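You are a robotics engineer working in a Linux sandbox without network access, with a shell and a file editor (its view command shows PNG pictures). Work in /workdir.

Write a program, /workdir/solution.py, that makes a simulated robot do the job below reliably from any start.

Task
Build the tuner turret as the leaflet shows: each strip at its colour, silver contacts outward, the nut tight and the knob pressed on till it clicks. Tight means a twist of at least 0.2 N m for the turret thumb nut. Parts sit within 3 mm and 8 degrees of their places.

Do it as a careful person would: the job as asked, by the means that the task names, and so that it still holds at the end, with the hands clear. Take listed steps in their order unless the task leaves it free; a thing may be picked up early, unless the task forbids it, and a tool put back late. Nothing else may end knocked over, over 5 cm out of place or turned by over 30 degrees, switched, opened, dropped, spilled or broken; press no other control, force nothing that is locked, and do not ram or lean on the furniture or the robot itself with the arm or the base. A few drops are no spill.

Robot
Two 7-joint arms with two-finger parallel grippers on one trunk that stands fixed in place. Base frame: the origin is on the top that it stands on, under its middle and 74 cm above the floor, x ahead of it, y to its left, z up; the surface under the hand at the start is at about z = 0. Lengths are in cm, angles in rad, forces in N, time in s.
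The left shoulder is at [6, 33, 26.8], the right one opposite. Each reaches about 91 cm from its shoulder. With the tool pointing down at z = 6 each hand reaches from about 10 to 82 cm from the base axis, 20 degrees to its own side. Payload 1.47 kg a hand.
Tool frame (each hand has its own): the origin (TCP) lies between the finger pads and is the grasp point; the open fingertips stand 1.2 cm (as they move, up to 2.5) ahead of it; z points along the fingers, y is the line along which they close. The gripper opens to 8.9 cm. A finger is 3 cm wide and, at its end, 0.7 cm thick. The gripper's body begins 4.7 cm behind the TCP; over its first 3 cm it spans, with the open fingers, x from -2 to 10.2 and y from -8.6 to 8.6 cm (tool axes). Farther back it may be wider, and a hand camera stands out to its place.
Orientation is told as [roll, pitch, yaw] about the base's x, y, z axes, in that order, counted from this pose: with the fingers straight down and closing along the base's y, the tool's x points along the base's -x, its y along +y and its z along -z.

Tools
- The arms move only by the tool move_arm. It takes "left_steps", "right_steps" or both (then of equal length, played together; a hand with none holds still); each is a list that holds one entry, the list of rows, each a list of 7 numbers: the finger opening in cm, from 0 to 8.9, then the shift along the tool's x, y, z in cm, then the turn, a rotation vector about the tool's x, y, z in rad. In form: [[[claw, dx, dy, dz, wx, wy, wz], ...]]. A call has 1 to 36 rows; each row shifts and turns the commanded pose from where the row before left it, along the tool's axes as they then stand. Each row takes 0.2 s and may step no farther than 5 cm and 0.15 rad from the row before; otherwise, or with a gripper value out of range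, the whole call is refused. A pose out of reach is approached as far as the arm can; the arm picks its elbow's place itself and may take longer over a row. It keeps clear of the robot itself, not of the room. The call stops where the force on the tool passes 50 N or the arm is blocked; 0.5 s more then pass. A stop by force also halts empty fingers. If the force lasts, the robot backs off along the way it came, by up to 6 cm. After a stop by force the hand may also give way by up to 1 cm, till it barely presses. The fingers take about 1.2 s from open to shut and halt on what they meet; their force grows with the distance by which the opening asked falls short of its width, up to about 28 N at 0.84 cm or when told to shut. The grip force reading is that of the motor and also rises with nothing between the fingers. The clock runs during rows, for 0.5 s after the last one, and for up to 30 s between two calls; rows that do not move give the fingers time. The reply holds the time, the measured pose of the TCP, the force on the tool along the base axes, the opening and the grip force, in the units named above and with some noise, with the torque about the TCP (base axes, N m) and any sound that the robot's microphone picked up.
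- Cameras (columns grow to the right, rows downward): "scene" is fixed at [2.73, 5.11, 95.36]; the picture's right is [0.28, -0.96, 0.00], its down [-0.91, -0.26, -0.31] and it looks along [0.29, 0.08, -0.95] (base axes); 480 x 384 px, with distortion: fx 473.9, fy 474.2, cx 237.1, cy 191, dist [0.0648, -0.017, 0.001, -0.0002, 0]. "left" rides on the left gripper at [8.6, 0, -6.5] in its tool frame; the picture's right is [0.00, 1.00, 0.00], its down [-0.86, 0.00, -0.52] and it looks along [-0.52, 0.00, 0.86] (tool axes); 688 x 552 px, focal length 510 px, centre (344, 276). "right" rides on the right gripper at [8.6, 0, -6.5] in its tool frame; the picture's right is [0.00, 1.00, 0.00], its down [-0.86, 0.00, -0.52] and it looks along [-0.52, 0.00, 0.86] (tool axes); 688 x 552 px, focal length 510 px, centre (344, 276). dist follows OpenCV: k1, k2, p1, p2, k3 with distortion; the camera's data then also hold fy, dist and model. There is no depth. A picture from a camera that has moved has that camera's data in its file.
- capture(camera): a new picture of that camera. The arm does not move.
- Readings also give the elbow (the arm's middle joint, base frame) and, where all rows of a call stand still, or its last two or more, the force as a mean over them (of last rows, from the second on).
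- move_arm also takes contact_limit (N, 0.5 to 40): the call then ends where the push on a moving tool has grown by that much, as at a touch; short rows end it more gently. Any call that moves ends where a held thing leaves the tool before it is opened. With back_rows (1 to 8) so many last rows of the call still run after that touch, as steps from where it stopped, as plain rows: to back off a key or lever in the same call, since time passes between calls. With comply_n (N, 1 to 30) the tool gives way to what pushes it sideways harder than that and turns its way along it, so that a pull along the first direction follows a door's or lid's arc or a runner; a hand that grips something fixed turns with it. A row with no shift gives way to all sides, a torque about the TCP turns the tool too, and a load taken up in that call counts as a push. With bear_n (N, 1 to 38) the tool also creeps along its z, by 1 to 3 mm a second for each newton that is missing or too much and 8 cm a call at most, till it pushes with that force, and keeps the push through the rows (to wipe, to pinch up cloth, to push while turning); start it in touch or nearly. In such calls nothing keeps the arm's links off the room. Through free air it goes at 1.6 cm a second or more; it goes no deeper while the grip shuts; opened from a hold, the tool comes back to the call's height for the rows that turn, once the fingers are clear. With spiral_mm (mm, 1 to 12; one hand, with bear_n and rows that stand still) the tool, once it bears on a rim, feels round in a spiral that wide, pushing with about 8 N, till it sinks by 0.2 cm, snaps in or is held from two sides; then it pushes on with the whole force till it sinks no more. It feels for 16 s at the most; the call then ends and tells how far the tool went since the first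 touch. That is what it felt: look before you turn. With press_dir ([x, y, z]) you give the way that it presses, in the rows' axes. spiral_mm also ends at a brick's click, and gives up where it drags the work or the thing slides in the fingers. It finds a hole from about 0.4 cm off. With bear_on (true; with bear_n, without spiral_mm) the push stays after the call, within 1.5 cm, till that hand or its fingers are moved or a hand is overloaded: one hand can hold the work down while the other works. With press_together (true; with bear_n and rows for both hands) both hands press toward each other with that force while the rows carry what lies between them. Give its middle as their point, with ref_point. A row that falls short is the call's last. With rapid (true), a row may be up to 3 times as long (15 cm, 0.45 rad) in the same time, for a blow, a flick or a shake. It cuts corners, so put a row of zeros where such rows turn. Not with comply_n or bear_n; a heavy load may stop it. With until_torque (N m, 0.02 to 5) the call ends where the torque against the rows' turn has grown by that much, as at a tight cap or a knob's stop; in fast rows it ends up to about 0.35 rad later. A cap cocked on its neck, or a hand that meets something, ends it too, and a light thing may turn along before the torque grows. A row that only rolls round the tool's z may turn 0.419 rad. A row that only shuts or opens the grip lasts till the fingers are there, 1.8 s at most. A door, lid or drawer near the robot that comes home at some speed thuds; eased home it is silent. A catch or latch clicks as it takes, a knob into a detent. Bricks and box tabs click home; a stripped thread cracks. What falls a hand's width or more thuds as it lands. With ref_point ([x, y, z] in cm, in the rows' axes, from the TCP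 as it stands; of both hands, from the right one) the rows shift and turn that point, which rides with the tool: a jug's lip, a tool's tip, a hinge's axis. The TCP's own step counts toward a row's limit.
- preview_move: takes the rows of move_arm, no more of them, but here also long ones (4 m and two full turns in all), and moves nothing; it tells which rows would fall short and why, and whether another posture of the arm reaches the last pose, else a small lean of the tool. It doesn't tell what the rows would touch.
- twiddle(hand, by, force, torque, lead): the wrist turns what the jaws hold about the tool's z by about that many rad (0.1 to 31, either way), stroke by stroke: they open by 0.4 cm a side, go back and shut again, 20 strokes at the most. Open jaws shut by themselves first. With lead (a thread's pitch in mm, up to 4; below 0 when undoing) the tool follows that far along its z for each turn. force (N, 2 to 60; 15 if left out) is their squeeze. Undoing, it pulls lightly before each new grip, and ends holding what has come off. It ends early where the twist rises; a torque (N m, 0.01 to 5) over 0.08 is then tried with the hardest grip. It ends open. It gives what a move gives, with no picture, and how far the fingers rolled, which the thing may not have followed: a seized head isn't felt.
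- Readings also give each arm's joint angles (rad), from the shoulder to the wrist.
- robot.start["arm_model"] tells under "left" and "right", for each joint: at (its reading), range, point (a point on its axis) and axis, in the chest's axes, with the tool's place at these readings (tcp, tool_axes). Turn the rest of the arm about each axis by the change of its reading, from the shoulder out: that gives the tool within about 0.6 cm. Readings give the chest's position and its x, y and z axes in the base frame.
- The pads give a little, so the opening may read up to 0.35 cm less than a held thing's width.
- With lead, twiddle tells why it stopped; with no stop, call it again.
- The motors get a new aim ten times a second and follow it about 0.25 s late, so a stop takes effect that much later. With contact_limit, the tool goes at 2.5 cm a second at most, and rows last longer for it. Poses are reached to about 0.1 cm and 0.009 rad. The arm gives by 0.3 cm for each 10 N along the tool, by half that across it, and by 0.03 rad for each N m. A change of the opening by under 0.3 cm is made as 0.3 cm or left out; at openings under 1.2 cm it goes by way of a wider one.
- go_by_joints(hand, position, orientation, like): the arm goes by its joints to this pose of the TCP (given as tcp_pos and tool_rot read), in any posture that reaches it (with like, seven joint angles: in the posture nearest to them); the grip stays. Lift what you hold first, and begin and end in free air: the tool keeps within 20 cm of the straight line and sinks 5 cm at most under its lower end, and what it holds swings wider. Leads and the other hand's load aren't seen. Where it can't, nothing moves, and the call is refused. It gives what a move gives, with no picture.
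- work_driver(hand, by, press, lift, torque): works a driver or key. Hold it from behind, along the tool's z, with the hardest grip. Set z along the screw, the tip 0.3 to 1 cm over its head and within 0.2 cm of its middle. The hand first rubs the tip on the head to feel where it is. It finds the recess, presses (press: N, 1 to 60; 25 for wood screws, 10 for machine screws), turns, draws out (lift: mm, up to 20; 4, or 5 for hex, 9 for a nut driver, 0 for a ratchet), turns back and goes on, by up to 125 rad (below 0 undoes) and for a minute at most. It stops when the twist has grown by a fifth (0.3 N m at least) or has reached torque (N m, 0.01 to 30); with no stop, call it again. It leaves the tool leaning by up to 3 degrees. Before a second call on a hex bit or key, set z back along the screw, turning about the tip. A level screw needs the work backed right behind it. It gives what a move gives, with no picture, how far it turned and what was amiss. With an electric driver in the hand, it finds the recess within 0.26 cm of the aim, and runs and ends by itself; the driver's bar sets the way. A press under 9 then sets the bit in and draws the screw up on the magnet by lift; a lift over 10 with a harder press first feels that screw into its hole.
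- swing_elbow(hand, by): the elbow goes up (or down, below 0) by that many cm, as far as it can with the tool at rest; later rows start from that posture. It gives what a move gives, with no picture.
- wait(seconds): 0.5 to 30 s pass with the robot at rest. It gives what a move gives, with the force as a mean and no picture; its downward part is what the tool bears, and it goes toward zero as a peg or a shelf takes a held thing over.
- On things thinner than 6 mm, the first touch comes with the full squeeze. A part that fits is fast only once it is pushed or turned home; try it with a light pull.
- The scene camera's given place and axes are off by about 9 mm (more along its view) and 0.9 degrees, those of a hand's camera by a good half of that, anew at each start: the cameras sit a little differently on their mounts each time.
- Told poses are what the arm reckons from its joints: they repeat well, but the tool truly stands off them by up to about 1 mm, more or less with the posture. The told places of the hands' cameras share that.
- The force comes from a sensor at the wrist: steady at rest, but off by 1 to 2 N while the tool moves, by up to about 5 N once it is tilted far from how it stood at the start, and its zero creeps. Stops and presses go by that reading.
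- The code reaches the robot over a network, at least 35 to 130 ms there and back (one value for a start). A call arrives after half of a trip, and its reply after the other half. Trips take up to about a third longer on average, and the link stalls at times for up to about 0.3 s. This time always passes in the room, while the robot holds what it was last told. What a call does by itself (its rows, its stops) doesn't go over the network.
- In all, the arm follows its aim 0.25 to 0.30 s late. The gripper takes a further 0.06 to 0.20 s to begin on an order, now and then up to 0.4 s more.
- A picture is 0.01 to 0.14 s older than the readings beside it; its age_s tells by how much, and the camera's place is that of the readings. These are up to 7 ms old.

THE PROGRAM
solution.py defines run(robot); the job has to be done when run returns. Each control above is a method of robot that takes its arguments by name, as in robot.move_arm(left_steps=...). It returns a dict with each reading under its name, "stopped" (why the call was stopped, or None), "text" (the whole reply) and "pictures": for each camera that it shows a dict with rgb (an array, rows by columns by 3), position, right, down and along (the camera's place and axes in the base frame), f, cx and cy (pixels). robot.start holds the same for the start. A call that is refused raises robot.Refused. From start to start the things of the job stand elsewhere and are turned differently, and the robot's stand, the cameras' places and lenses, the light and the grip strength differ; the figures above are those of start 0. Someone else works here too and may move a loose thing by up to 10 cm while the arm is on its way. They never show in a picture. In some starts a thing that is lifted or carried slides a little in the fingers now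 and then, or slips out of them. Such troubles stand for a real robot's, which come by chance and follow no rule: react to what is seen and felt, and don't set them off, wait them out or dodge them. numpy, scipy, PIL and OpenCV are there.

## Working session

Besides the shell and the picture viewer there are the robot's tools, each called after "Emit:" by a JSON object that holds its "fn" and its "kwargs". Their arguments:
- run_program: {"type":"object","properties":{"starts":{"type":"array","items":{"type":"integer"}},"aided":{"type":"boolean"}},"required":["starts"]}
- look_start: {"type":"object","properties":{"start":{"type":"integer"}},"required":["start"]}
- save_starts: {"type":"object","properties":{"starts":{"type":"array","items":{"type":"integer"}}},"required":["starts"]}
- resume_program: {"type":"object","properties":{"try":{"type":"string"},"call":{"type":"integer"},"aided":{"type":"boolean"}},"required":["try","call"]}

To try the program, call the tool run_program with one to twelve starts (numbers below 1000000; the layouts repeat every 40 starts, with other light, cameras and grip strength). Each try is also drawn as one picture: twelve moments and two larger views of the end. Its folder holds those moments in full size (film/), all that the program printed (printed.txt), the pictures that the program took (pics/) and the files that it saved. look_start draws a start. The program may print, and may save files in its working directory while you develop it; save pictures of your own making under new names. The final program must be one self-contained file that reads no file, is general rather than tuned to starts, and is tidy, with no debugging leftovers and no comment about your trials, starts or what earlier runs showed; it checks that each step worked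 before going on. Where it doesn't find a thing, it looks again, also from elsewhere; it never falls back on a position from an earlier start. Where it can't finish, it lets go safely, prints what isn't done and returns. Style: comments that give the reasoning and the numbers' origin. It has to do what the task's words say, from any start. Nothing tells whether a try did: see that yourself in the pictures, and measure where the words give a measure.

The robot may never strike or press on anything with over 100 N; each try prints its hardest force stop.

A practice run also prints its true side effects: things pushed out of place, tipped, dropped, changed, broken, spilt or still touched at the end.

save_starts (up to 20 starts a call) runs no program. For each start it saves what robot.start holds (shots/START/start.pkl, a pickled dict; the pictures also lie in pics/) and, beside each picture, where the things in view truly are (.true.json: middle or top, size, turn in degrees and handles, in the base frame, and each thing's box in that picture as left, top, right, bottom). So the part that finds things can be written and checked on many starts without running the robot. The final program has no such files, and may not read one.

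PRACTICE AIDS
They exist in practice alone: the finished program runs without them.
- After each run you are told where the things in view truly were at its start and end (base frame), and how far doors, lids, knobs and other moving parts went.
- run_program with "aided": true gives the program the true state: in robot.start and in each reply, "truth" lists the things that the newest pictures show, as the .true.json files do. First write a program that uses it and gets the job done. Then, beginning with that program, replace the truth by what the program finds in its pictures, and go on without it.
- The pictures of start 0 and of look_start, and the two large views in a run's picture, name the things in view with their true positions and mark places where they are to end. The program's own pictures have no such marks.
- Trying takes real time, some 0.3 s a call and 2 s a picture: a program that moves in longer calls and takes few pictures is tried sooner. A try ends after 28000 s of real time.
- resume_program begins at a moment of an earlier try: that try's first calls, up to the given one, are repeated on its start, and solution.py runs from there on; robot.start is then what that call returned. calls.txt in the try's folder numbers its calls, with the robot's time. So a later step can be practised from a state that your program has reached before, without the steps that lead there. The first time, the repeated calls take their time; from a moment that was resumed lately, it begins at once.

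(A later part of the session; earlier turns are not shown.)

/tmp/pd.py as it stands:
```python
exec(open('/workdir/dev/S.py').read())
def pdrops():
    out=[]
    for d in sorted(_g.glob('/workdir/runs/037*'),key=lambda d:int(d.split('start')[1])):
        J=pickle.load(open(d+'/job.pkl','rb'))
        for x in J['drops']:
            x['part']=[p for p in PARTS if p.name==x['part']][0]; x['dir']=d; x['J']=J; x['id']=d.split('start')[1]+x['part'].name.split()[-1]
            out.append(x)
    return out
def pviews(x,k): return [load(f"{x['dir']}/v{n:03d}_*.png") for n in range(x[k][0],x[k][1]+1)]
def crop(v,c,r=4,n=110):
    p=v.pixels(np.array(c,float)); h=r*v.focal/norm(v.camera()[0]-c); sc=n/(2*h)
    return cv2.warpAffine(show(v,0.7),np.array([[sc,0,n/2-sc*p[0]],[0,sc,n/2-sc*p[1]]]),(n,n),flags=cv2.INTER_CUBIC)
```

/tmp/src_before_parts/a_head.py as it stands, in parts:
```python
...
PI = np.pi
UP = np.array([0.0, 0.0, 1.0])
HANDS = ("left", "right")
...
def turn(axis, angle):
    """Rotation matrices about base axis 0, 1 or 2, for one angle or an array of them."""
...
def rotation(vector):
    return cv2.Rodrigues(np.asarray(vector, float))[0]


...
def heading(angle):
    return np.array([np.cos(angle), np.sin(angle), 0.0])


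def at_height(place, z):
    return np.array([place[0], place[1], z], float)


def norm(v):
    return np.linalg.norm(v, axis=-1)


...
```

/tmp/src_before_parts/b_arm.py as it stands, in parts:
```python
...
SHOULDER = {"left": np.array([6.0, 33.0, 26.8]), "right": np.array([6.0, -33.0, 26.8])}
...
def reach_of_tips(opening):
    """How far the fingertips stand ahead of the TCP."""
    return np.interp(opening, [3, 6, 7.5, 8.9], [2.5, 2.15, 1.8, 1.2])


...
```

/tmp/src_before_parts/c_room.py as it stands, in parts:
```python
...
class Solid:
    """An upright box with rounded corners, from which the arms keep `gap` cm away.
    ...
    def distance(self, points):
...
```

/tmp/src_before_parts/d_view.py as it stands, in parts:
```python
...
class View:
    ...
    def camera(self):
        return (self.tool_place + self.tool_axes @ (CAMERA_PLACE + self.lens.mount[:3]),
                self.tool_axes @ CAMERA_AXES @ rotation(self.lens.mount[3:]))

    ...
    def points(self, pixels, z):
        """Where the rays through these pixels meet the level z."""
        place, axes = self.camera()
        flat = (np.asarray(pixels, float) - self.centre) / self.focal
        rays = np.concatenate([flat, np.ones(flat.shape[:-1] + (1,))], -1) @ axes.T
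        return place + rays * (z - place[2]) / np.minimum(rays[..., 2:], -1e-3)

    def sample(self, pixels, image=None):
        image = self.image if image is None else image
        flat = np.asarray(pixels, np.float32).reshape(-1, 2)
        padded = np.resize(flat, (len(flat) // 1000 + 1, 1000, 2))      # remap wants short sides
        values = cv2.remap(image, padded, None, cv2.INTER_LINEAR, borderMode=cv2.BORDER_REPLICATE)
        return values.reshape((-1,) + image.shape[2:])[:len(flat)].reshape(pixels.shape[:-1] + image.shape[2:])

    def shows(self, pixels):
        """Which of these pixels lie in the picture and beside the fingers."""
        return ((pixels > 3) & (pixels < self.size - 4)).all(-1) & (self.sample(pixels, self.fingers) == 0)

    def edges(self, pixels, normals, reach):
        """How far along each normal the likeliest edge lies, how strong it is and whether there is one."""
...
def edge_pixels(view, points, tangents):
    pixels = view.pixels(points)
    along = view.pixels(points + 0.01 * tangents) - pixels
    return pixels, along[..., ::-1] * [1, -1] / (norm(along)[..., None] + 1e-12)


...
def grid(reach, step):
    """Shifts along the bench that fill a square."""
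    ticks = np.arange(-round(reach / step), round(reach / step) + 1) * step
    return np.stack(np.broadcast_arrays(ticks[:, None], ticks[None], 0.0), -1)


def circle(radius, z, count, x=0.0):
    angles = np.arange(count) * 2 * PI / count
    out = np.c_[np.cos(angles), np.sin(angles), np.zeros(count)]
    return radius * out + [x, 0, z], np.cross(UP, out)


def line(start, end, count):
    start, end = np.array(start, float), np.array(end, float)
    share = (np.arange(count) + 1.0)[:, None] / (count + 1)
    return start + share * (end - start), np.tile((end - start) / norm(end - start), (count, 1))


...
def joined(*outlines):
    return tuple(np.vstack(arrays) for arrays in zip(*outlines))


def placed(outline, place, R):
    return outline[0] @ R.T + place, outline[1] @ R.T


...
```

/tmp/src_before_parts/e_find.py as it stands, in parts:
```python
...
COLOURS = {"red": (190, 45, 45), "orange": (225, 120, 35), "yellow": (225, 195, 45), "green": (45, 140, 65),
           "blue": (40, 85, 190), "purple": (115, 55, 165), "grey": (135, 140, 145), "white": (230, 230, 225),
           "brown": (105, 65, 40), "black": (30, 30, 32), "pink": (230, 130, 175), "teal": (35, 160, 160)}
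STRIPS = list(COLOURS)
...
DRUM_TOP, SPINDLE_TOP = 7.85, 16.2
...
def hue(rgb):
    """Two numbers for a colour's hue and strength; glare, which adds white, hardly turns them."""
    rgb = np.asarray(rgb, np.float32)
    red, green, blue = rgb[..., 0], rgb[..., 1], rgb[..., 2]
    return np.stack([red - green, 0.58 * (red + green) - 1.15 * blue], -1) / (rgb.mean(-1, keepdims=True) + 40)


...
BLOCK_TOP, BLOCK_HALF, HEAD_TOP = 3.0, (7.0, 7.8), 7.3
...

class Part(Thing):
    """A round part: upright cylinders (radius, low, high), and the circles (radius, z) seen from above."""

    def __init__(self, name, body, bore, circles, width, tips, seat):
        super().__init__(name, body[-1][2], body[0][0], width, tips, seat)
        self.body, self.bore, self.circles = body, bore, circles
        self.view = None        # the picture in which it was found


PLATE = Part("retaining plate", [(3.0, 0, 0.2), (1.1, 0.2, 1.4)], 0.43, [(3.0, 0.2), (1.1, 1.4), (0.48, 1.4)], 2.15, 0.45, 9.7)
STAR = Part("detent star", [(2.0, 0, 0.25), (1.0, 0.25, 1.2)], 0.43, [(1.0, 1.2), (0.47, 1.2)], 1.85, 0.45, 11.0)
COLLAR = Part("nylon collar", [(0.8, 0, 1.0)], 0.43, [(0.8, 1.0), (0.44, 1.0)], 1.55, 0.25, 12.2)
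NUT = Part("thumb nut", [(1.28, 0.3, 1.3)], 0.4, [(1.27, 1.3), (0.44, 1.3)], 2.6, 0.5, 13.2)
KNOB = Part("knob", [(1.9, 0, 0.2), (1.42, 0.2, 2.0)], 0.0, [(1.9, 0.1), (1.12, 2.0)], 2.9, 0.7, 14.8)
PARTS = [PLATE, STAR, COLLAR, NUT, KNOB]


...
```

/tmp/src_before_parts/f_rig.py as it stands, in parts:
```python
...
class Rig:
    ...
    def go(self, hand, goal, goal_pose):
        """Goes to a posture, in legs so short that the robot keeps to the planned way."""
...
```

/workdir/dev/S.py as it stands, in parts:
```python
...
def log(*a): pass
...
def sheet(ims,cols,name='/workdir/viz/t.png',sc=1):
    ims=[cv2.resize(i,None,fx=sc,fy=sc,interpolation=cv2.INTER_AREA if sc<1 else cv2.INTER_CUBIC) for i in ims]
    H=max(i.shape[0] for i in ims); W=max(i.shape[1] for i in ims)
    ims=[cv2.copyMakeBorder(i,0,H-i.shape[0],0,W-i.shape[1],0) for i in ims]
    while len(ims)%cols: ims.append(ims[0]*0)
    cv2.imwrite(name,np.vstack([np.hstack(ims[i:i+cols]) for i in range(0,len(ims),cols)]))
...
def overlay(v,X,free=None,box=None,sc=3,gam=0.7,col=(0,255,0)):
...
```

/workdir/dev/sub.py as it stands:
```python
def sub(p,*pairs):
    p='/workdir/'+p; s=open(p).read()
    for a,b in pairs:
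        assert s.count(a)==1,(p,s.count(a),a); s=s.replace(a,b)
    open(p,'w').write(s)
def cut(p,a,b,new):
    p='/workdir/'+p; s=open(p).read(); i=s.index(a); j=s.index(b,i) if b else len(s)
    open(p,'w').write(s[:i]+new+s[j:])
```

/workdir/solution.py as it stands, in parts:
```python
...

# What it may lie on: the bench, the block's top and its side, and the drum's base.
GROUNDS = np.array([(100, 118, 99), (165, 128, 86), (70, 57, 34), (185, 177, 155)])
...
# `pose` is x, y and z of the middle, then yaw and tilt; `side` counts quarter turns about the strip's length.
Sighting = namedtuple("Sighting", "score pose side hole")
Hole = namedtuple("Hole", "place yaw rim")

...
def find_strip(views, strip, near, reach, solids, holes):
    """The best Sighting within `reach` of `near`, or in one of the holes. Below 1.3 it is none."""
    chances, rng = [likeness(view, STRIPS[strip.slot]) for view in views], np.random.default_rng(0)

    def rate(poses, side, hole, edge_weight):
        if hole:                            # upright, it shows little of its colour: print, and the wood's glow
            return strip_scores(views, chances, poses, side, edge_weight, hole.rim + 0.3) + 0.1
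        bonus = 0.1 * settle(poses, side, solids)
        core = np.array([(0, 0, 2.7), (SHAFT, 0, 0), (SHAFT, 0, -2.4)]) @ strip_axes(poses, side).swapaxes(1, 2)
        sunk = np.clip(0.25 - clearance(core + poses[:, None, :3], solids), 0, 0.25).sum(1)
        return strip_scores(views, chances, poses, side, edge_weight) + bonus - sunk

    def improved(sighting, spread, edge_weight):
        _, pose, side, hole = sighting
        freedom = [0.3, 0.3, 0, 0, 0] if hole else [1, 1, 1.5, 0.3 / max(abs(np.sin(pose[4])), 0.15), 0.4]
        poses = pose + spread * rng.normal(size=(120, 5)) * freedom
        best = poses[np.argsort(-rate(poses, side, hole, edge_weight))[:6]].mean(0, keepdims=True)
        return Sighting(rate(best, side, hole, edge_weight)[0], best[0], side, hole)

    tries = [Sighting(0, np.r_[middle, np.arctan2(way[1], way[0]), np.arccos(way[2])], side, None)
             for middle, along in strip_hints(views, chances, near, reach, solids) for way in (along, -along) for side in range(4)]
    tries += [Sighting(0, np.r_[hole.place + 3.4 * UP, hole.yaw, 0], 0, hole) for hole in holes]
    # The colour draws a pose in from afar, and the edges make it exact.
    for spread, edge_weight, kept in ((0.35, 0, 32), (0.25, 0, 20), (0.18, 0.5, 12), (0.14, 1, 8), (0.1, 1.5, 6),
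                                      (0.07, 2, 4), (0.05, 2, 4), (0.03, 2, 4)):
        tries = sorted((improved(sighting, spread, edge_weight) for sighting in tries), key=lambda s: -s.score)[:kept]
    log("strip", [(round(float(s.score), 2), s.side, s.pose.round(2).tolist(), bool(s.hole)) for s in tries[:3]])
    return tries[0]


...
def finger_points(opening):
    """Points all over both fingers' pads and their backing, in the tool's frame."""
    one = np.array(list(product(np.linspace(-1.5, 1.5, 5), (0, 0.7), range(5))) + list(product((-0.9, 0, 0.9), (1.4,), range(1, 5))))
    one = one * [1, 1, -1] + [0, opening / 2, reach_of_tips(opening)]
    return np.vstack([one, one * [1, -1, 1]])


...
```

View /workdir/viz/t.png

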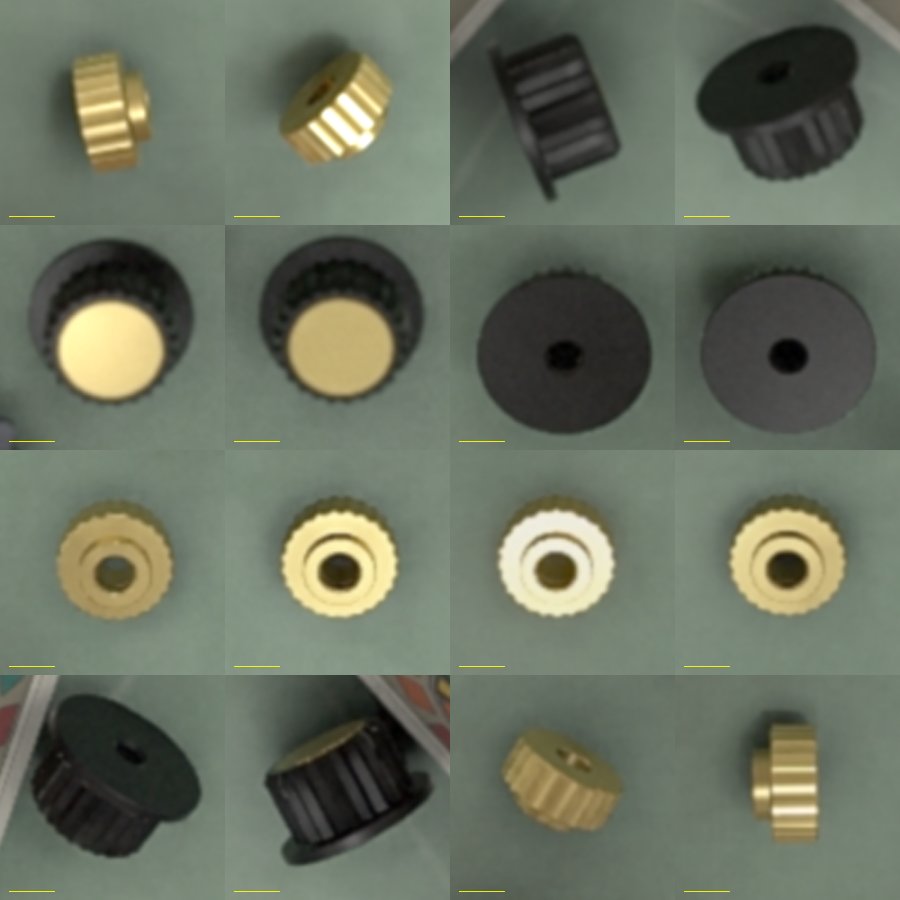

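```bash
cd /workdir && cat > src/e_more.py <<'E'
# ---------------------------------------------------------------------------------------------
# A thing that has slipped out of the fingers may lie or lean anywhere, or have fallen into a hole.
# ---------------------------------------------------------------------------------------------

# What it may lie on: the bench, the block's top and its side, and the drum's base.
GROUNDS = np.array([(100, 118, 99), (165, 128, 86), (70, 57, 34), (185, 177, 155)])
LAMPS = np.array([1.05, 1.0, 0.93])
SHADE, GLARE = np.array(list(product(np.geomspace(0.3, 1.2, 7), (0, 10, 22, 36, 54, 78)))).T[..., None]
CLOUD = np.random.default_rng(0).uniform(-1, 1, (500, 3))
SHAFT = 0.25                # a strip's shaft has its middle this far ahead of the head's

# `pose` is x, y and z of the middle, then yaw and tilt; `side` counts quarter turns about the thing's own axis.
Sighting = namedtuple("Sighting", "score pose side hole")
Hole = namedtuple("Hole", "place yaw rim")
# A point that the fingers can take, the direction they close in, the width there, and how far down the thing they may go.
Grip = namedtuple("Grip", "point across width floor", defaults=[-np.inf])


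def box_edges(low, high):
    corners = [np.where(corner, high, low) for corner in product((0, 1), repeat=3)]
    return joined(*(line(a, b, int(norm(b - a) / 0.4)) for a, b in product(corners, corners) if (a != b).sum() == 1 == (a < b).sum()))


class StripShape:
    """A strip about its middle."""

    # Head, neck, board, foot and coil, each from its low to its high corner; all but the coil have the strip's colour.
    boxes = np.array([[(-0.6, -0.6, 2.0), (0.6, 0.6, 3.4)], [(-0.1, -0.6, 1.4), (0.6, 0.6, 2.0)],
                      [(0.3, -0.6, -2.6), (0.6, 0.6, 1.4)], [(-0.1, -0.57, -3.38), (0.55, 0.57, -2.6)],
                      [(-0.05, -0.21, -2.6), (0.3, 0.21, 1.4)]])
    core = np.array([(0, 0, 2.7), (SHAFT, 0, 0), (SHAFT, 0, -2.4)])
    # For each side, the tilts and heights of the middle with which it rests on a flat. With its contacts up, its foot droops.
    rests = [((0.0, 3.4), (1.5, 0.41) if side == 2 else (PI / 2, 0.6)) for side in range(4)]
    # By the head, the middle or the foot, or end to end.
    grips = [Grip(point, np.eye(3)[axis], width) for point, axis, width in (
        ((0, 0, 2.7), 1, 1.2), ((0, 0, 2.7), 0, 1.2), ((0.2, 0, -0.4), 1, 1.2), ((0.3, 0, -0.4), 0, 0.7),
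        ((0.2, 0, -2.9), 1, 1.15), ((0.25, 0, -2.9), 0, 0.7), ((0.2, 0, 0), 2, 6.8))]
    skews = (0, 0.35, -0.35)

    def __init__(self, strip):
        self.colours = [COLOURS[STRIPS[strip.slot]]]
        self.rivals = [rgb for rgb in COLOURS.values() if rgb not in self.colours]
        self.edges = joined(*(box_edges(*box) for box in self.boxes[:4]),
                            *(line((0.1, y, -2.6), (0.1, y, 1.4), 12) for y in (-0.22, 0.22)),
                            *(placed(circle(0.12, 0, 4), [0.66, 0, z], turn(1, PI / 2)) for z in np.linspace(-2.25, 0.65, 6)))

    def entries(self, points, sight, shrink):
        """How far behind each point the line of sight enters each piece."""
        ends = (self.boxes + [[shrink], [-shrink]] - points[:, None, None]) / (sight + 1e-9)
        enter, leave = ends.min(2).max(-1), ends.max(2).min(-1)
        return np.where(enter < leave, enter, np.inf)

    @staticmethod
    def guesses(heads, agreed, solids):
        """Yields the poses and sides of the likeliest sticks that start at one of these patches of the colour."""
        heads = (heads[:80, None] + np.outer([-0.4, 0, 0.4], UP)).reshape(-1, 3)
        angles = np.array([(yaw, tilt) for tilt in np.arange(12) * PI / 18
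                           for yaw in np.linspace(0, 2 * PI, int(60 * np.sin(tilt)) + 1, endpoint=False)])
        ways = (turn(2, angles[:, 0]) @ turn(1, angles[:, 1]))[:, :, 2]
        sticks = heads[:, None, None] - ways[:, None] * np.linspace(0, 5.6, 10)[:, None]
        scores = (agreed(sticks, 0.1, 0.15) * (clearance(sticks, solids) > 0.15)).mean(-1)
        middles = heads[:, None] - 2.7 * ways
        for _ in range(8):
            i, j = np.unravel_index(scores.argmax(), scores.shape)
            yaw, tilt = angles[j]
            yield from product((np.r_[middles[i, j], yaw, tilt], np.r_[middles[i, j], yaw + PI, PI - tilt]), range(4))
            scores[norm(middles - middles[i, j]) < 1.2] = 0


class PartShape:
    """A round part about its middle."""

    core, rivals, skews = np.zeros((1, 3)), [], (0,)

    def __init__(self, part):
        half = part.height / 2
        self.colours, self.body = part.colours, np.array(part.body) - [0, half, half]
        rims = {(radius, z) for radius, *ends in part.body for z in ends} | {*part.circles, (0.43, 0)}
        self.edges = joined(*(circle(radius, z - half, 24) for radius, z in sorted(rims)))
        # On its side the knob rests on its skirt and its top's edge; the discs don't stay on edge.
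        side = (1.73, 1.62) if part is KNOB else (PI / 2, part.radius)
        self.rests = [[(0.0, half), side, (PI, half)]]
        self.grips = [Grip((0, 0, (low + high) / 2), heading(yaw), 2 * radius, max(self.body[:k, 2], default=-np.inf) + 0.1)
                      for k, (radius, low, high) in enumerate(self.body) for yaw in np.arange(6) * PI / 6]

    def entries(self, points, sight, shrink):
        """How far behind each point the line of sight enters each piece."""
        radius, low, high = (self.body + [-shrink, shrink, -shrink]).T
        square = sight[:2] @ sight[:2] + 1e-9
        nearest = -points[:, :2] @ sight[:2, None] / square
        inside = radius ** 2 - norm(points[:, :2] + nearest * sight[:2])[:, None] ** 2
        chord, ends = np.sqrt(np.maximum(inside, 0) / square), (np.array([low, high])[:, None] - points[:, 2:]) / (sight[2] + 1e-9)
        enter, leave = np.maximum(nearest - chord, ends.min(0)), np.minimum(nearest + chord, ends.max(0))
        return np.where(enter < leave, enter, np.inf)

    def guesses(self, patches, agreed, solids):
        """Yields the ways in which it may rest at the best of these patches of its colour."""
        for _ in range(6):
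            for patch, (tilt, height) in product(patches[:1], self.rests[0]):
                level = flat_under(patch, solids)
                middle = at_height(patch, level + height) if patch[2] < level + 3 else patch
                yield from ((np.r_[middle, yaw, tilt], 0) for yaw in np.arange(8 if 0 < tilt < PI else 1) * PI / 4)
            patches = patches[norm(patches - patches[:1]) > 1.5]


def shape_of(thing):
    return StripShape(thing) if isinstance(thing, Strip) else PartShape(thing)


def stray_axes(poses, side):
    return turn(2, poses[..., 3]) @ turn(1, poses[..., 4]) @ turn(2, side * PI / 2)


def clearance(points, solids):
    return np.min([points[..., 2]] + [solid.distance(points) for solid in solids], 0)


def flat_under(points, solids):
    """The height of the bench, or of the low solid on it, under these points."""
    return np.max([solid.top * (solid.distance(points * [1, 1, 0]) < 0) for solid in solids if solid.top <= BLOCK_TOP], 0)


def likeness(view, shape):
    """For each pixel, the chance that it shows one of the shape's colours, in some shade and glare, and no other."""
    def traits(rgb):
        return np.concatenate([hue(rgb) / 0.05, np.log(rgb.mean(-1, keepdims=True) + 20) / 0.15], -1).astype(np.float32)

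    def misfit(rgb, gloss):
        looks = traits(SHADE * rgb + gloss * GLARE * LAMPS)
        rarity = ((np.log(SHADE / 0.8) / 0.6) ** 2 + (GLARE / 50) ** 2)[:, 0].astype(np.float32)
        return (norm(looks) ** 2 + rarity - 2 * seen @ looks.T).min(-1) + norm(seen) ** 2

    seen = traits(view.image)
    own = np.min([misfit(rgb * LAMPS, 1.0) for rgb in shape.colours], 0)
    rivals = np.min([misfit(ground, 0.4) for ground in GROUNDS] + [misfit(rgb * LAMPS, 1.0) + 3 for rgb in shape.rivals], 0)
    chance = expit((np.minimum(rivals, 14) - own) / 2) * (view.fingers == 0)
    chance[[0, -1]] = chance[:, [0, -1]] = 0
    return chance.astype(np.float32)


def find_stray(views, thing, near, reach, solids, holes):
    """The best Sighting within `reach` of `near`, or in one of the holes. Below 1.3 it is none."""
    shape, rng = shape_of(thing), np.random.default_rng(0)
    chances, cloud = [likeness(view, shape) for view in views], CLOUD * (np.array([thing.radius, thing.radius, thing.height / 2]) + 0.55)

    def agreed(points, blur, spread):
        """How much all views show patches of the colour at these points that are no wider than the thing."""
        values = []
        for view, chance in zip(views, chances):
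            cm = view.focal / norm(view.camera()[0] - near)
            grown, wide = (np.ones((2 * int(r * cm) + 1,) * 2, np.uint8) for r in (spread, thing.radius + 0.3 + blur + spread))
            chance = cv2.dilate(cv2.GaussianBlur(chance, (0, 0), blur * cm), grown)
            values.append(view.sample(view.pixels(points), np.sqrt(cv2.morphologyEx(chance, cv2.MORPH_TOPHAT, wide))))
        return 0.6 * np.mean(values, 0) + 0.4 * np.min(values, 0)

    def fits(poses, side, edge_weight, rim=-np.inf):
        """How well the colour (up to 1) and the edges (up to their weight) fit at nearly equal poses, above the height `rim`."""
        mean, turned, total = poses.mean(0), stray_axes(poses, side).swapaxes(1, 2), 0
        R, (points, tangents) = stray_axes(mean, side), shape.edges
        probes = cloud[mean[2] + cloud @ R[2] > rim]
        for view, chance in zip(views, chances):
            sight = (mean[:3] - view.camera()[0]) @ R
            enter = shape.entries(probes, sight, 0.0)
            coloured = np.isfinite(enter.min(1)) & (enter.argmin(1) < 4)
            weights = (coloured - coloured.mean()) / (coloured.var() + 1e-3) / len(probes)
            total = total + view.sample(view.pixels(probes @ turned + poses[:, None, :3]), chance) @ weights
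            if edge_weight:
                free = (shape.entries(points, sight, 0.04).min(1) > 0) & (mean[2] + points @ R[2] > rim)
                pixels, normals = edge_pixels(view, points[free] @ turned + poses[:, None, :3], tangents[free] @ turned)
                slope = norm(view.sample(pixels + normals) - view.sample(pixels - normals))
                total = total + edge_weight * (view.shows(pixels) * slope / (slope + 15)).mean(1)
        return total / len(views)

    def rate(poses, side, hole, edge_weight):
        """Poses that nearly rest on a flat are made to do so. They count more, as do those in a hole."""
        if hole:
            return fits(poses, side, edge_weight, hole.rim + 0.3) + 0.1
        level, resting = flat_under(poses[:, :3], solids), False
        for tilt, height in shape.rests[side]:
            close = (np.abs(poses[:, 4] - tilt) < 0.12) & (np.abs(poses[:, 2] - level - height) < 0.35)
            poses[close, 2], poses[close, 4] = level[close] + height, tilt
            resting = resting | close
        core = shape.core @ stray_axes(poses, side).swapaxes(1, 2) + poses[:, None, :3]
        return fits(poses, side, edge_weight) + 0.1 * resting - np.clip(0.25 - clearance(core, solids), 0, 0.25).sum(1)

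    def improved(sighting, spread, edge_weight):
        _, pose, side, hole = sighting
        freedom = [0.3, 0.3, 0, 0, 0] if hole else [1, 1, 1.5, 0.3 / max(abs(np.sin(pose[4])), 0.15), 0.4]
        poses = pose + spread * rng.normal(size=(120, 5)) * freedom
        best = poses[np.argsort(-rate(poses, side, hole, edge_weight))[:6]].mean(0, keepdims=True)
        return Sighting(rate(best, side, hole, edge_weight)[0], best[0], side, hole)

    cells = grid(reach, 0.3)[:, :, None] + at_height(near, 0) + np.arange(0.3, max(solid.top for solid in solids if solid.top < 16) + 1, 0.3)[:, None] * UP
    patches = agreed(cells, thing.radius / 2, 0.0)
    peaks = (patches == maximum_filter(patches, 3)) & (patches > 0.1)
    patches = cells[peaks][np.argsort(-patches[peaks])]
    patches = patches[clearance(patches, solids) > 0.2]
    tries = [Sighting(0, pose, side, None) for pose, side in (shape.guesses(patches, agreed, solids) if len(patches) else ())]
    tries += [Sighting(0, np.r_[hole.place + thing.height / 2 * UP, hole.yaw, 0], 0, hole) for hole in holes]
    # The colour draws a pose in from afar, and the edges make it exact.
    for spread, edge_weight, kept in ((0.35, 0, 32), (0.25, 0, 20), (0.18, 0.5, 12), (0.14, 1, 8), (0.1, 1.5, 6),
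                                      (0.07, 2, 4), (0.05, 2, 4), (0.03, 2, 4)):
        tries = sorted((improved(sighting, spread, edge_weight) for sighting in tries), key=lambda s: -s.score)[:kept]
    log("stray tries", [(round(float(s.score), 2), s.side, s.pose.round(2).tolist(), bool(s.hole)) for s in tries[:3]])
    return tries[0]


LEANS = np.radians([0, 7, -7, 15, -15, 30, -30, 45, -45])
# How far a grip's point may lie off the pads' middle line and behind their tips, and the share of a strip's head that they then miss.
BITES = np.array(list(product(np.linspace(-1.5, 1.5, 11), [0], (0.8, 0.55, 0.42, 0.33, 0.24, 0.15))))
BITE_LACKS = 1 - np.minimum((2.2 - np.abs(BITES[:, 0])) / 1.6, 1) * (BITES[:, 2] + 0.6) / 1.4 + 0.02 * np.abs(BITES[:, 0])


def finger_points(opening):
    """Points all over both fingers' pads and their backing, in the tool's frame."""
    one = np.array(list(product(np.linspace(-1.5, 1.5, 5), (0, 0.7), range(5))) + list(product((-0.9, 0, 0.9), (1.4,), range(1, 5))))
    one = one * [1, 1, -1] + [0, opening / 2, reach_of_tips(opening)]
    return np.vstack([one, one * [1, -1, 1]])


def stray_grips(shape, middle, R, solids):
    """Yields the tool poses in which the fingers get round a thing, each with the number of its grip, what
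    its bite lacks, and by how much the pads are out of true with the thing."""
    solids = [solid for solid in solids if solid.distance(middle) < 12]
    for (number, grip), sign, lean, skew in product(enumerate(shape.grips), (1, -1), LEANS, shape.skews):
        y = sign * R @ grip.across
        if abs(y[2]) > 0.6 or (skew and grip.across[2]):
            continue
        z = (y * y[2] - UP) / np.sqrt(1 - y[2] ** 2)
        axes = rotation(skew * R[:, 2]) @ np.c_[np.cross(y, z), y, z] @ turn(1, lean)
        places = middle + R @ grip.point + (BITES - [0, 0, reach_of_tips(grip.width)]) @ axes.T
        fingers = places[:, None] + np.vstack([finger_points(grip.width), finger_points(grip.width + 1.0)]) @ axes.T
        free = (clearance(fingers, solids) > 0.12) & ((fingers - middle) @ R[:, 2] > grip.floor)
        lacks = np.where(free.all(1), BITE_LACKS, np.inf)
        if np.isfinite(lacks.min()):
            yield (places[lacks.argmin()], axes), number, lacks.min(), abs(skew)
E
python - <<'E'
exec(open('dev/sub.py').read())
cut('src/e_find.py','class Part(Thing):','PARTS = [','''class Part(Thing):
    """A round part: upright cylinders (radius, low, high), the widest first, and the circles (radius, z) seen from above."""

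    def __init__(self, name, colours, body, bore, circles, width, tips, seat):
        super().__init__(name, max(high for _, _, high in body), body[0][0], width, tips, seat)
        self.colours, self.body, self.bore, self.circles = colours, body, bore, circles
        self.view = None        # the picture in which it was found


STEEL, BLUED, NYLON, BRASS = (170, 176, 182), (42, 44, 49), (205, 205, 205), (200, 180, 108)
PLATE = Part("retaining plate", [STEEL], [(3.0, 0, 0.2), (1.1, 0.2, 1.4)], 0.43, [(3.0, 0.2), (1.1, 1.4), (0.48, 1.4)], 2.15, 0.45, 9.7)
STAR = Part("detent star", [BLUED], [(2.0, 0, 0.25), (1.0, 0.25, 1.2)], 0.43, [(1.0, 1.2), (0.47, 1.2)], 1.85, 0.45, 11.0)
COLLAR = Part("nylon collar", [NYLON], [(0.8, 0, 1.0)], 0.43, [(0.8, 1.0), (0.44, 1.0)], 1.55, 0.25, 12.2)
NUT = Part("thumb nut", [BRASS], [(1.28, 0.3, 1.3), (0.8, 0, 0.3)], 0.4, [(1.28, 1.3), (0.44, 1.3)], 2.6, 0.5, 13.2)
KNOB = Part("knob", [COLOURS["black"], BRASS], [(1.9, 0, 0.2), (1.42, 0.2, 2.0)], 0.0, [(1.9, 0.1), (1.12, 2.0)], 2.9, 0.7, 14.8)
''')
E
cat > /tmp/pf.py <<'E'
exec(open('/tmp/pd.py').read())
import time
def solids_of(x):
    J=x['J']; b=J['block']; d=J['drum']
    s=[Solid(b,BLOCK_TOP,half=BLOCK_HALF,yaw=b[2]),Solid(d,DRUM_TOP,radius=4.4),Solid(d,1.4,half=(6.8,6.8),yaw=d[2]),Solid(d,SPINDLE_TOP,radius=0.3),Solid((0,0),7,radius=5)]
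    s+=[Solid(SHOULDER[h],t,r) for h in HANDS for t,r in ((11,5.2),(1.2,7))]
    s+=[Solid(x['others'][p.name],p.height,p.radius) for p in PARTS if p is not x['part']]
    return s
def test(x,kinds=('far','close')):
    t=x['truth']; out=x['id'].ljust(9)+(f"z{t['centre'][2]} t{t['tilt']}" if t else 'None').ljust(11)
    for k in kinds:
        vs=pviews(x,k)
        if not vs: continue
        near=at_height(x['near'] if k=='far' or not t else t['centre'],2); t0=time.time()
        s=find_stray(vs,x['part'],near,18 if k=='far' else 3,solids_of(x),[Hole(at_height(x['J']['drum'],x['part'].seat),0,0)]); x[k+'s']=s
        e=norm(s.pose[:3]-t['centre']) if t else np.nan; tilt=np.degrees(np.arccos(np.cos(s.pose[4]))); dt=abs(tilt-t['tilt']) if t else 0
        if x['part'] is COLLAR and t: dt=min(dt,abs(180-tilt-t['tilt']))
        out+=f" | {s.score:.2f} e{e:.2f} t{tilt:3.0f} {'BAD' if (e>(1 if k=='far' else .3) or (k!='far' and dt>12)) else '   '}"
    return out
if __name__=='__main__':
    D=pdrops(); k=int(sys.argv[1]); sel=sys.argv[2:]
    for x in D[k::2]:
        if not sel or any(s in x['id'] for s in sel): print(test(x),flush=True)
E
export OMP_NUM_THREADS=1 OPENBLAS_NUM_THREADS=1; time (python /tmp/pf.py 0 > /tmp/o0 2>&1 & python /tmp/pf.py 1 > /tmp/o1 2>&1; wait); cat /tmp/o0 /tmp/o1 | sed 's/^\([0-9]*\)\([a-z]*\)/\2\1/' | sort
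```

```text
collar1  z0.7 t90    | 1.71 e50.29 t 16 BAD | 2.07 e0.11 t 90    
collar10 z8.7 t90    | 1.72 e16.16 t 79 BAD | 1.42 e1.51 t 92 BAD
collar11 z0.7 t90    | 1.64 e12.31 t 92 BAD | 1.78 e0.11 t 90    
collar12 z0.5 t180   | 2.23 e0.08 t  0     | 2.13 e0.04 t  0    
collar2  z0.5 t0     | 1.68 e9.97 t 15 BAD | 2.10 e0.06 t  0    
collar3  z0.5 t0     | 1.53 e20.68 t 90 BAD | 2.09 e0.04 t  0    
collar4  z0.5 t0     | 2.08 e0.15 t180     | 2.09 e0.03 t  0    
collar5  z0.7 t90    | 1.95 e0.15 t 90     | 1.82 e0.11 t 90    
collar6  z0.5 t180   | 2.08 e0.09 t  0     | 2.11 e0.06 t  0    
collar7  z0.7 t90    | 1.77 e0.24 t 90     | 1.85 e0.14 t 90    
collar8  z0.7 t90    | 1.99 e0.13 t 90     | 2.04 e0.13 t 90    
collar9  z0.5 t180   | 2.19 e0.17 t  0     | 2.03 e0.06 t  0    
knob1    z1.6 t99    | 1.63 e0.10 t 99     | 1.80 e0.11 t 99    
knob10   None        | 1.99 enan t  0     | 2.03 enan t  0    
knob11   None        | 1.62 enan t 99     | 1.44 enan t180    
knob12   None        | 1.30 enan t109     | 1.00 enan t118    
knob2    z1.0 t0     | 2.00 e0.22 t  0     | 2.18 e0.15 t  0    
knob3    None        | 1.44 enan t 99     | 1.07 enan t 97    
knob4    z1.0 t180   | 1.40 e23.87 t 99 BAD | 2.11 e0.01 t180    
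knob5    None        | 2.13 enan t180     | 1.06 enan t 93    
knob6    None        | 1.36 enan t100     | 1.27 enan t 99    
knob7    z1.6 t99    | 2.03 e0.12 t 99     | 1.73 e0.11 t 99    
knob8    None        | 1.44 enan t  0     | 1.79 enan t  0    
knob9    None        | 2.18 enan t180     | 2.23 enan t180    
nut1     z1.3 t90    | 1.92 e0.06 t 90     | 2.16 e0.06 t 90    
nut10    z1.3 t90    | 1.47 e33.68 t 90 BAD | 1.86 e0.18 t 90    
nut11    z0.7 t180   | 2.14 e0.07 t  0     | 2.15 e0.08 t  0 BAD
nut12    z1.3 t90    | 1.84 e0.17 t 90     | 1.96 e0.03 t 90    
nut3     z1.3 t90    | 1.19 e32.59 t 90 BAD | 1.83 e0.07 t 90    
nut4     z0.9 t21    | 1.99 e0.30 t  0     | 1.83 e0.31 t  0 BAD
nut5     z0.7 t0     | 2.22 e0.06 t  0     | 2.47 e0.06 t  0    
nut6     z0.7 t180   | 1.94 e0.12 t  0     | 2.18 e0.06 t180    
nut7     z0.7 t180   | 1.32 e29.21 t  0 BAD | 2.13 e0.10 t180    
nut8     z-72.7 t90  | 1.35 e125.57 t 90 BAD
nut9     None        | 2.14 enan t  0     | 0.10 enan t  0    
plate1   z0.7 t0     | 1.80 e0.07 t  0     | 2.04 e0.08 t  0    
plate10  z8.7 t0     | 1.25 e4.26 t  0 BAD | 1.22 e3.96 t  0 BAD
plate11  z0.7 t180   | 2.26 e0.12 t180     | 2.02 e0.07 t180    
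plate12  z0.7 t180   | 1.93 e0.09 t180     | 2.19 e0.06 t180    
plate2   z0.7 t0     | 2.00 e0.19 t  0     | 2.38 e0.13 t  0    
plate3   z0.7 t180   | 2.27 e0.07 t180     | 2.16 e0.03 t180    
plate4   z0.7 t180   | 1.45 e3.34 t 90 BAD | 2.58 e0.03 t180    
plate5   z0.7 t0     | 2.05 e0.10 t  0     | 2.13 e0.07 t  0    
plate6   z0.7 t180   | 2.01 e0.13 t180     | 2.18 e0.13 t180    
plate7   z0.8 t174   | 2.06 e0.15 t180     | 1.74 e0.14 t180    
plate8   z0.7 t0     | 2.16 e0.03 t  0     | 2.28 e0.06 t  0    
plate9   z0.7 t180   | 1.73 e0.26 t180     | 1.92 e0.10 t180    
star1    z0.8 t169   | 2.00 e0.25 t180     | 1.91 e0.26 t180    
star10   z1.5 t28    | 1.41 e0.99 t180     | 1.49 e0.96 t180 BAD
star11   z0.6 t0     | 1.63 e0.15 t  0     | 1.75 e0.07 t  0    
star12   z0.6 t0     | 1.88 e0.09 t  0     | 2.00 e0.13 t  0    
star2    z0.6 t180   | 2.11 e0.10 t180     | 1.92 e0.09 t180    
star3    z0.6 t0     | 1.94 e0.04 t  0     | 1.68 e0.03 t  0    
star4    z0.6 t180   | 1.67 e0.12 t180     | 1.35 e0.07 t180    
star5    z0.6 t180   | 1.88 e0.13 t180     | 1.64 e0.12 t180    
star6    z0.6 t0     | 2.11 e0.06 t  0     | 2.01 e0.09 t  0    
star7    z8.6 t0     | 1.58 e0.14 t  3     | 1.23 e6.20 t 90 BAD
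star8    z0.6 t180   | 1.92 e0.07 t180     | 1.55 e0.02 t180    
star9    z0.8 t169   | 1.55 e0.29 t180     | 1.56 e0.24 t180    
real	2m55.827s
user	5m12.156s
sys	0m32.877s
```

```bash
cd /workdir && cat > /tmp/pv.py <<'E'
exec(open('/tmp/pf.py').read().split("if __name__")[0])
D={x['id']:x for x in pdrops()}; ims=[]
for a in sys.argv[1:]:
    i,k=a.split(':'); x=D[i]; print(test(x,(k,)),'near',x['near'],'truth',x['truth'] and x['truth']['centre'],x[k+'s'].pose); s=x[k+'s']; sh=shape_of(x['part']); R=stray_axes(s.pose,0)
    for v in pviews(x,k)[:3]:
        P=sh.edges[0]; free=sh.entries(P,(s.pose[:3]-v.camera()[0])@R,0.04).min(1)>0; p=v.pixels(s.pose[:3]); h=(x['part'].radius+2.5)*v.focal/norm(v.camera()[0]-s.pose[:3])
        im=overlay(v,P@R.T+s.pose[:3],free,(p[0],p[1],h),160); cv2.putText(im,a+' %.2f'%s.score,(2,12),0,0.4,(0,255,255),1); ims.append(im)
sheet(ims,6)
E
python /tmp/pv.py 1collar:far 11collar:far 2collar:far 3collar:far 10collar:far 4knob:far 10nut:far 7nut:far 11knob:far 3knob:far 4plate:far 10star:close
```

```text
1collar  z0.7 t90    | 1.71 e50.29 t 16 BAD near [34.98  6.63 20.99] truth [39.8, -25.7, 0.7] [28.64 22.97  6.68  0.07 -0.27]
11collar z0.7 t90    | 1.64 e12.31 t 92 BAD near [32.54 10.79 20.98] truth [28.1, 17.2, 0.7] [28.93 27.82  6.88  0.06  1.6 ]
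2collar  z0.5 t0     | 1.68 e9.97 t 15 BAD near [31.34 31.47 21.03] truth [22.4, 36.5, 0.5] [26.4  43.31  6.6  -0.03 -0.26]
3collar  z0.5 t0     | 1.53 e20.68 t 90 BAD near [18.02 -0.24 21.02] truth [7.8, -2.8, 0.5] [27.73  2.47  2.2   4.69  1.57]
10collar z8.7 t90    | 1.72 e16.16 t 79 BAD near [25.37  4.36 21.02] truth [24.3, 4.4, 8.7] [24.81 20.44  6.78  3.    1.37]
4knob    z1.0 t180   | 1.40 e23.87 t 99 BAD near [19.58 27.51 21.02] truth [7.5, 8.4, 1.0] [26.95 22.09  3.02  4.78  1.73]
10nut    z1.3 t90    | 1.47 e33.68 t 90 BAD near [17.3   0.39 21.01] truth [-6.0, 30.0, 1.3] [19.66  8.23  2.68  2.43  1.57]
7nut     z0.7 t180   | 1.32 e29.21 t  0 BAD near [19.61 -4.67 21.03] truth [40.4, -15.7, 0.7] [12.4  -7.61  2.65  0.39  0.  ]
11knob   None        | 1.62 enan t 99     near [19.69  7.03 21.06] truth None [17.33  3.    1.62  2.77  1.73]
3knob    None        | 1.44 enan t 99     near [21.11 -0.73 20.99] truth None [22.   -2.65  3.02  1.6   1.73]
4plate   z0.7 t180   | 1.45 e3.34 t 90 BAD near [29.34  4.76 20.95] truth [25.6, -15.5, 0.7] [ 26.18 -13.15   3.     1.42   1.57]
10star   z1.5 t28    | 1.49 e0.96 t180 BAD near [15.58  2.55 21.02] truth [14.2, 2.1, 1.5] [14.54  2.09  0.6   0.28  3.14]
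```

View /workdir/viz/t.png

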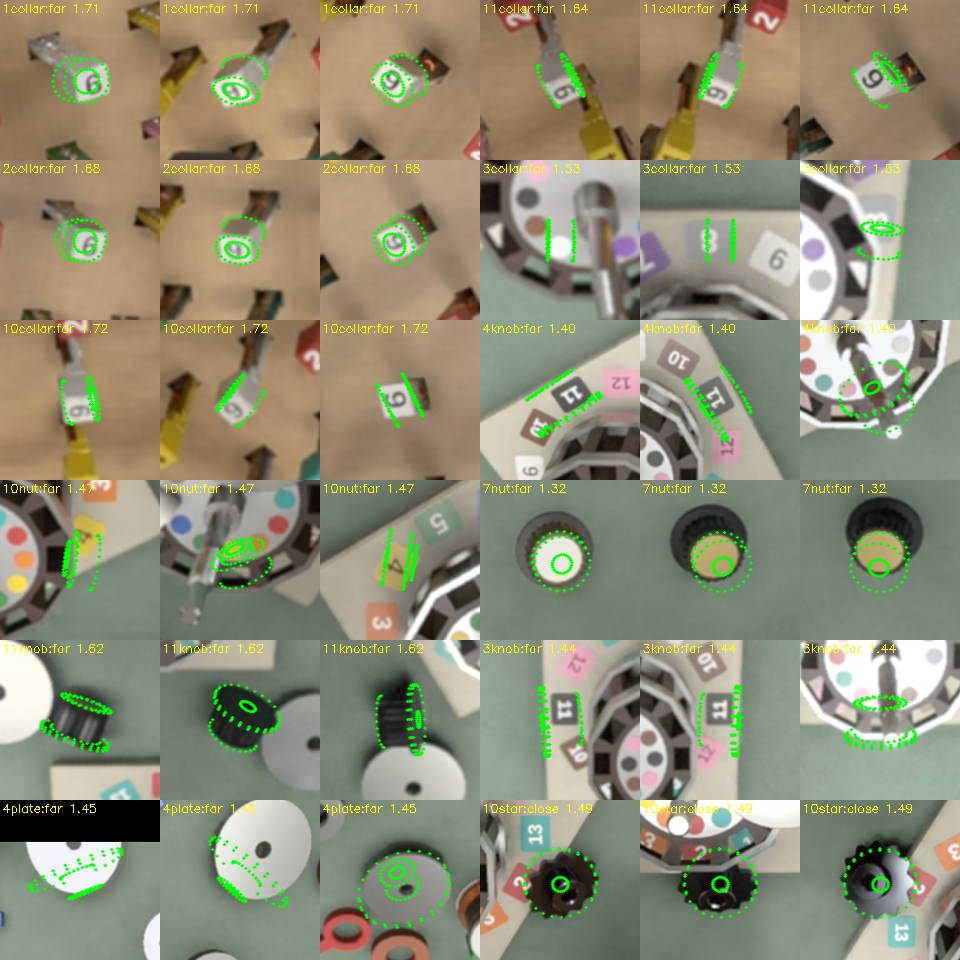

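```bash
cd /workdir && ls /tmp/*.py | tr '\n' ' '; grep -l "find_strip" /tmp/*.py; ls runs | sed 's/_start.*//' | uniq -c | tail -9 | tr '\n' ' '; echo; cat dev/x_drop.py; cat $(grep -l "find_strip" /tmp/*.py | head -1) | head -40
```

```text
/tmp/a.py /tmp/a2.py /tmp/b.py /tmp/c.py /tmp/col.py /tmp/d.py /tmp/drops.py /tmp/e.py /tmp/e1.py /tmp/e2.py /tmp/e3.py /tmp/e4.py /tmp/edit1.py /tmp/edit2.py /tmp/edit3.py /tmp/est.py /tmp/f.py /tmp/fw.py /tmp/hd0.py /tmp/hd1.py /tmp/hd2.py /tmp/k.py /tmp/like.py /tmp/mast.py /tmp/mir.py /tmp/pd.py /tmp/pf.py /tmp/pv.py /tmp/reach.py /tmp/ref.py /tmp/ref2.py /tmp/ref3.py /tmp/ref4.py /tmp/ref5.py /tmp/ref6.py /tmp/ref7.py /tmp/rf.py /tmp/rp.py /tmp/rt.py /tmp/sol_018.py /tmp/st.py /tmp/t.py /tmp/t1.py /tmp/t2.py /tmp/t3.py /tmp/v1.py /tmp/v2.py /tmp/v3.py /tmp/v4.py /tmp/x1.py /tmp/x2.py /tmp/edit1.py
      8 030      12 031       8 032       1 033       6 034      10 035      10 036      12 037      12 038 
def run(robot):
    job=Job(robot); rig=job.rig; job.prepare()
    rng=np.random.default_rng(int(abs(sum(robot.start['right_tcp_pos']))*100+job.block[0]*1000)); odd=rng.integers(3)
    rise=rig.rise; fetch=job.fetch
    def dropping(strip):
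        job.fetch=fetch
        h=rng.choice([rng.uniform(5,17),17.6],p=[0.6,0.4])
        def part_rise(hand):
            rig.glide(hand,rig.aim[hand][0]+2*UP,step=1.0); rig.glide(hand,rig.aim[hand][0]+(h-2)*UP)
        rig.rise=part_rise
        try: hold=fetch(strip)
        finally: rig.rise=rise
        hand=hold.hand; share=0
        if h>17.5:
            share=rng.uniform(0.1,1.0); go=rig.go
            def part_go(hand,goal,pose):
                way=rig.space(hand).route(rig.joints(hand),goal)
                if way is None: return False
                q=way[0]+(way[1]-way[0])*share
                return go(hand,q,tool_pose(hand,q))
            rig.go=part_go
            try: job.carry(hold,*job.seats(strip))
            finally: rig.go=go
        spot=hold.underside(rig.pose(hand)); del rig.holds[hand]
        rig.rows(hand,[[2.2,*(rng.normal(size=2)*0.15),0,*(rng.normal(size=3)*0.02)]])
        tag('drop'+STRIPS[strip.slot]); log('DROP',strip.name,'h',round(h,1),round(share,2),spot)
        raise Slip(strip,spot)
    pickle.dump(dict(block=job.block,sockets=job.sockets,drum=job.drum,wall=rig.wall),open('job.pkl','wb'))
    for strip in job.strips:
        tag(strip.name)
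        if strip.slot%3==odd: job.fetch=dropping
        try: job.fit(strip); log('FITTED',strip.name,rig.now['time_s'])
        except Trouble as e:
            log('TROUBLE',e); print(strip.name,e)
            for hold in list(rig.holds.values()): del rig.holds[hold.hand]
            rig.grip(rig.busy,3.0); rig.rise(rig.busy)
exec(open('/workdir/dev/sub.py').read())
sub('src/e_more.py',
 ('Hole = namedtuple("Hole", "place yaw rim socket")','Hole = namedtuple("Hole", "place yaw rim")'),
 ('s.hole and s.hole.socket','bool(s.hole)'))
open('/workdir/src/e_more.py','a').write('''

# Where the fingers can take it (head, middle, foot, or end to end): the point, the axis they close on, the width there.
STRIP_GRIPS = [((0, 0, 2.7), 1, 1.2), ((0, 0, 2.7), 0, 1.2), ((0.2, 0, -0.4), 1, 1.2), ((0.3, 0, -0.4), 0, 0.7),
               ((0.2, 0, -2.9), 1, 1.15), ((0.25, 0, -2.9), 0, 0.7), ((0.2, 0, 0), 2, 6.8)]
# How far off the pads' middle line that point may lie and how far behind their tips, the surest first.
BITES = ((0, 0.9), (0, 0.42), (0.9, 0.42), (-0.9, 0.42), (1.2, 0.3), (-1.2, 0.3), (0, 0.25), (1.2, 0.22), (-1.2, 0.22))


def finger_points(opening):
    """Points all over both fingers' pads and their backing, in the tool's frame."""
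    one = np.array(list(product(np.linspace(-1.5, 1.5, 5), (0, 0.7), range(5))) + list(product((-0.9, 0, 0.9), (1.4,), range(1, 5))))
    one = one * [1, 1, -1] + [0, opening / 2, reach_of_tips(opening)]
    return np.vstack([one, one * [1, -1, 1]])


def strip_grips(middle, R, solids):
    """Yields the tool poses in which the fingers get round a strip, each with its row of STRIP_GRIPS and of BITES."""
    for (k, (point, axis, width)), sign, lean in product(enumerate(STRIP_GRIPS), (1, -1), np.arange(-3, 4) * PI / 12):
        y = sign * R[:, axis]
        if abs(y[2]) > 0.6:
            continue
        z = (y * y[2] - UP) / np.sqrt(1 - y[2] ** 2)
        axes = np.c_[np.cross(y, z), y, z] @ turn(1, lean)
        fingers = np.vstack([finger_points(width), finger_points(width + 1.0)]) @ axes.T
        for bite, (x, depth) in enumerate(BITES):
            place = middle + R @ point - axes @ [x, 0, reach_of_tips(width) - depth]
            if clearance(place + fingers, solids).min() > 0.12:
                yield (place, axes), k, bite
                break
''')
sub('src/b_arm.py',('def hand_balls(opening):','''def reach_of_tips(opening):
    """How far the fingertips stand ahead of the TCP."""
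    return np.interp(opening, [3, 6, 7.5, 8.9], [2.5, 2.15, 1.8, 1.2])
```

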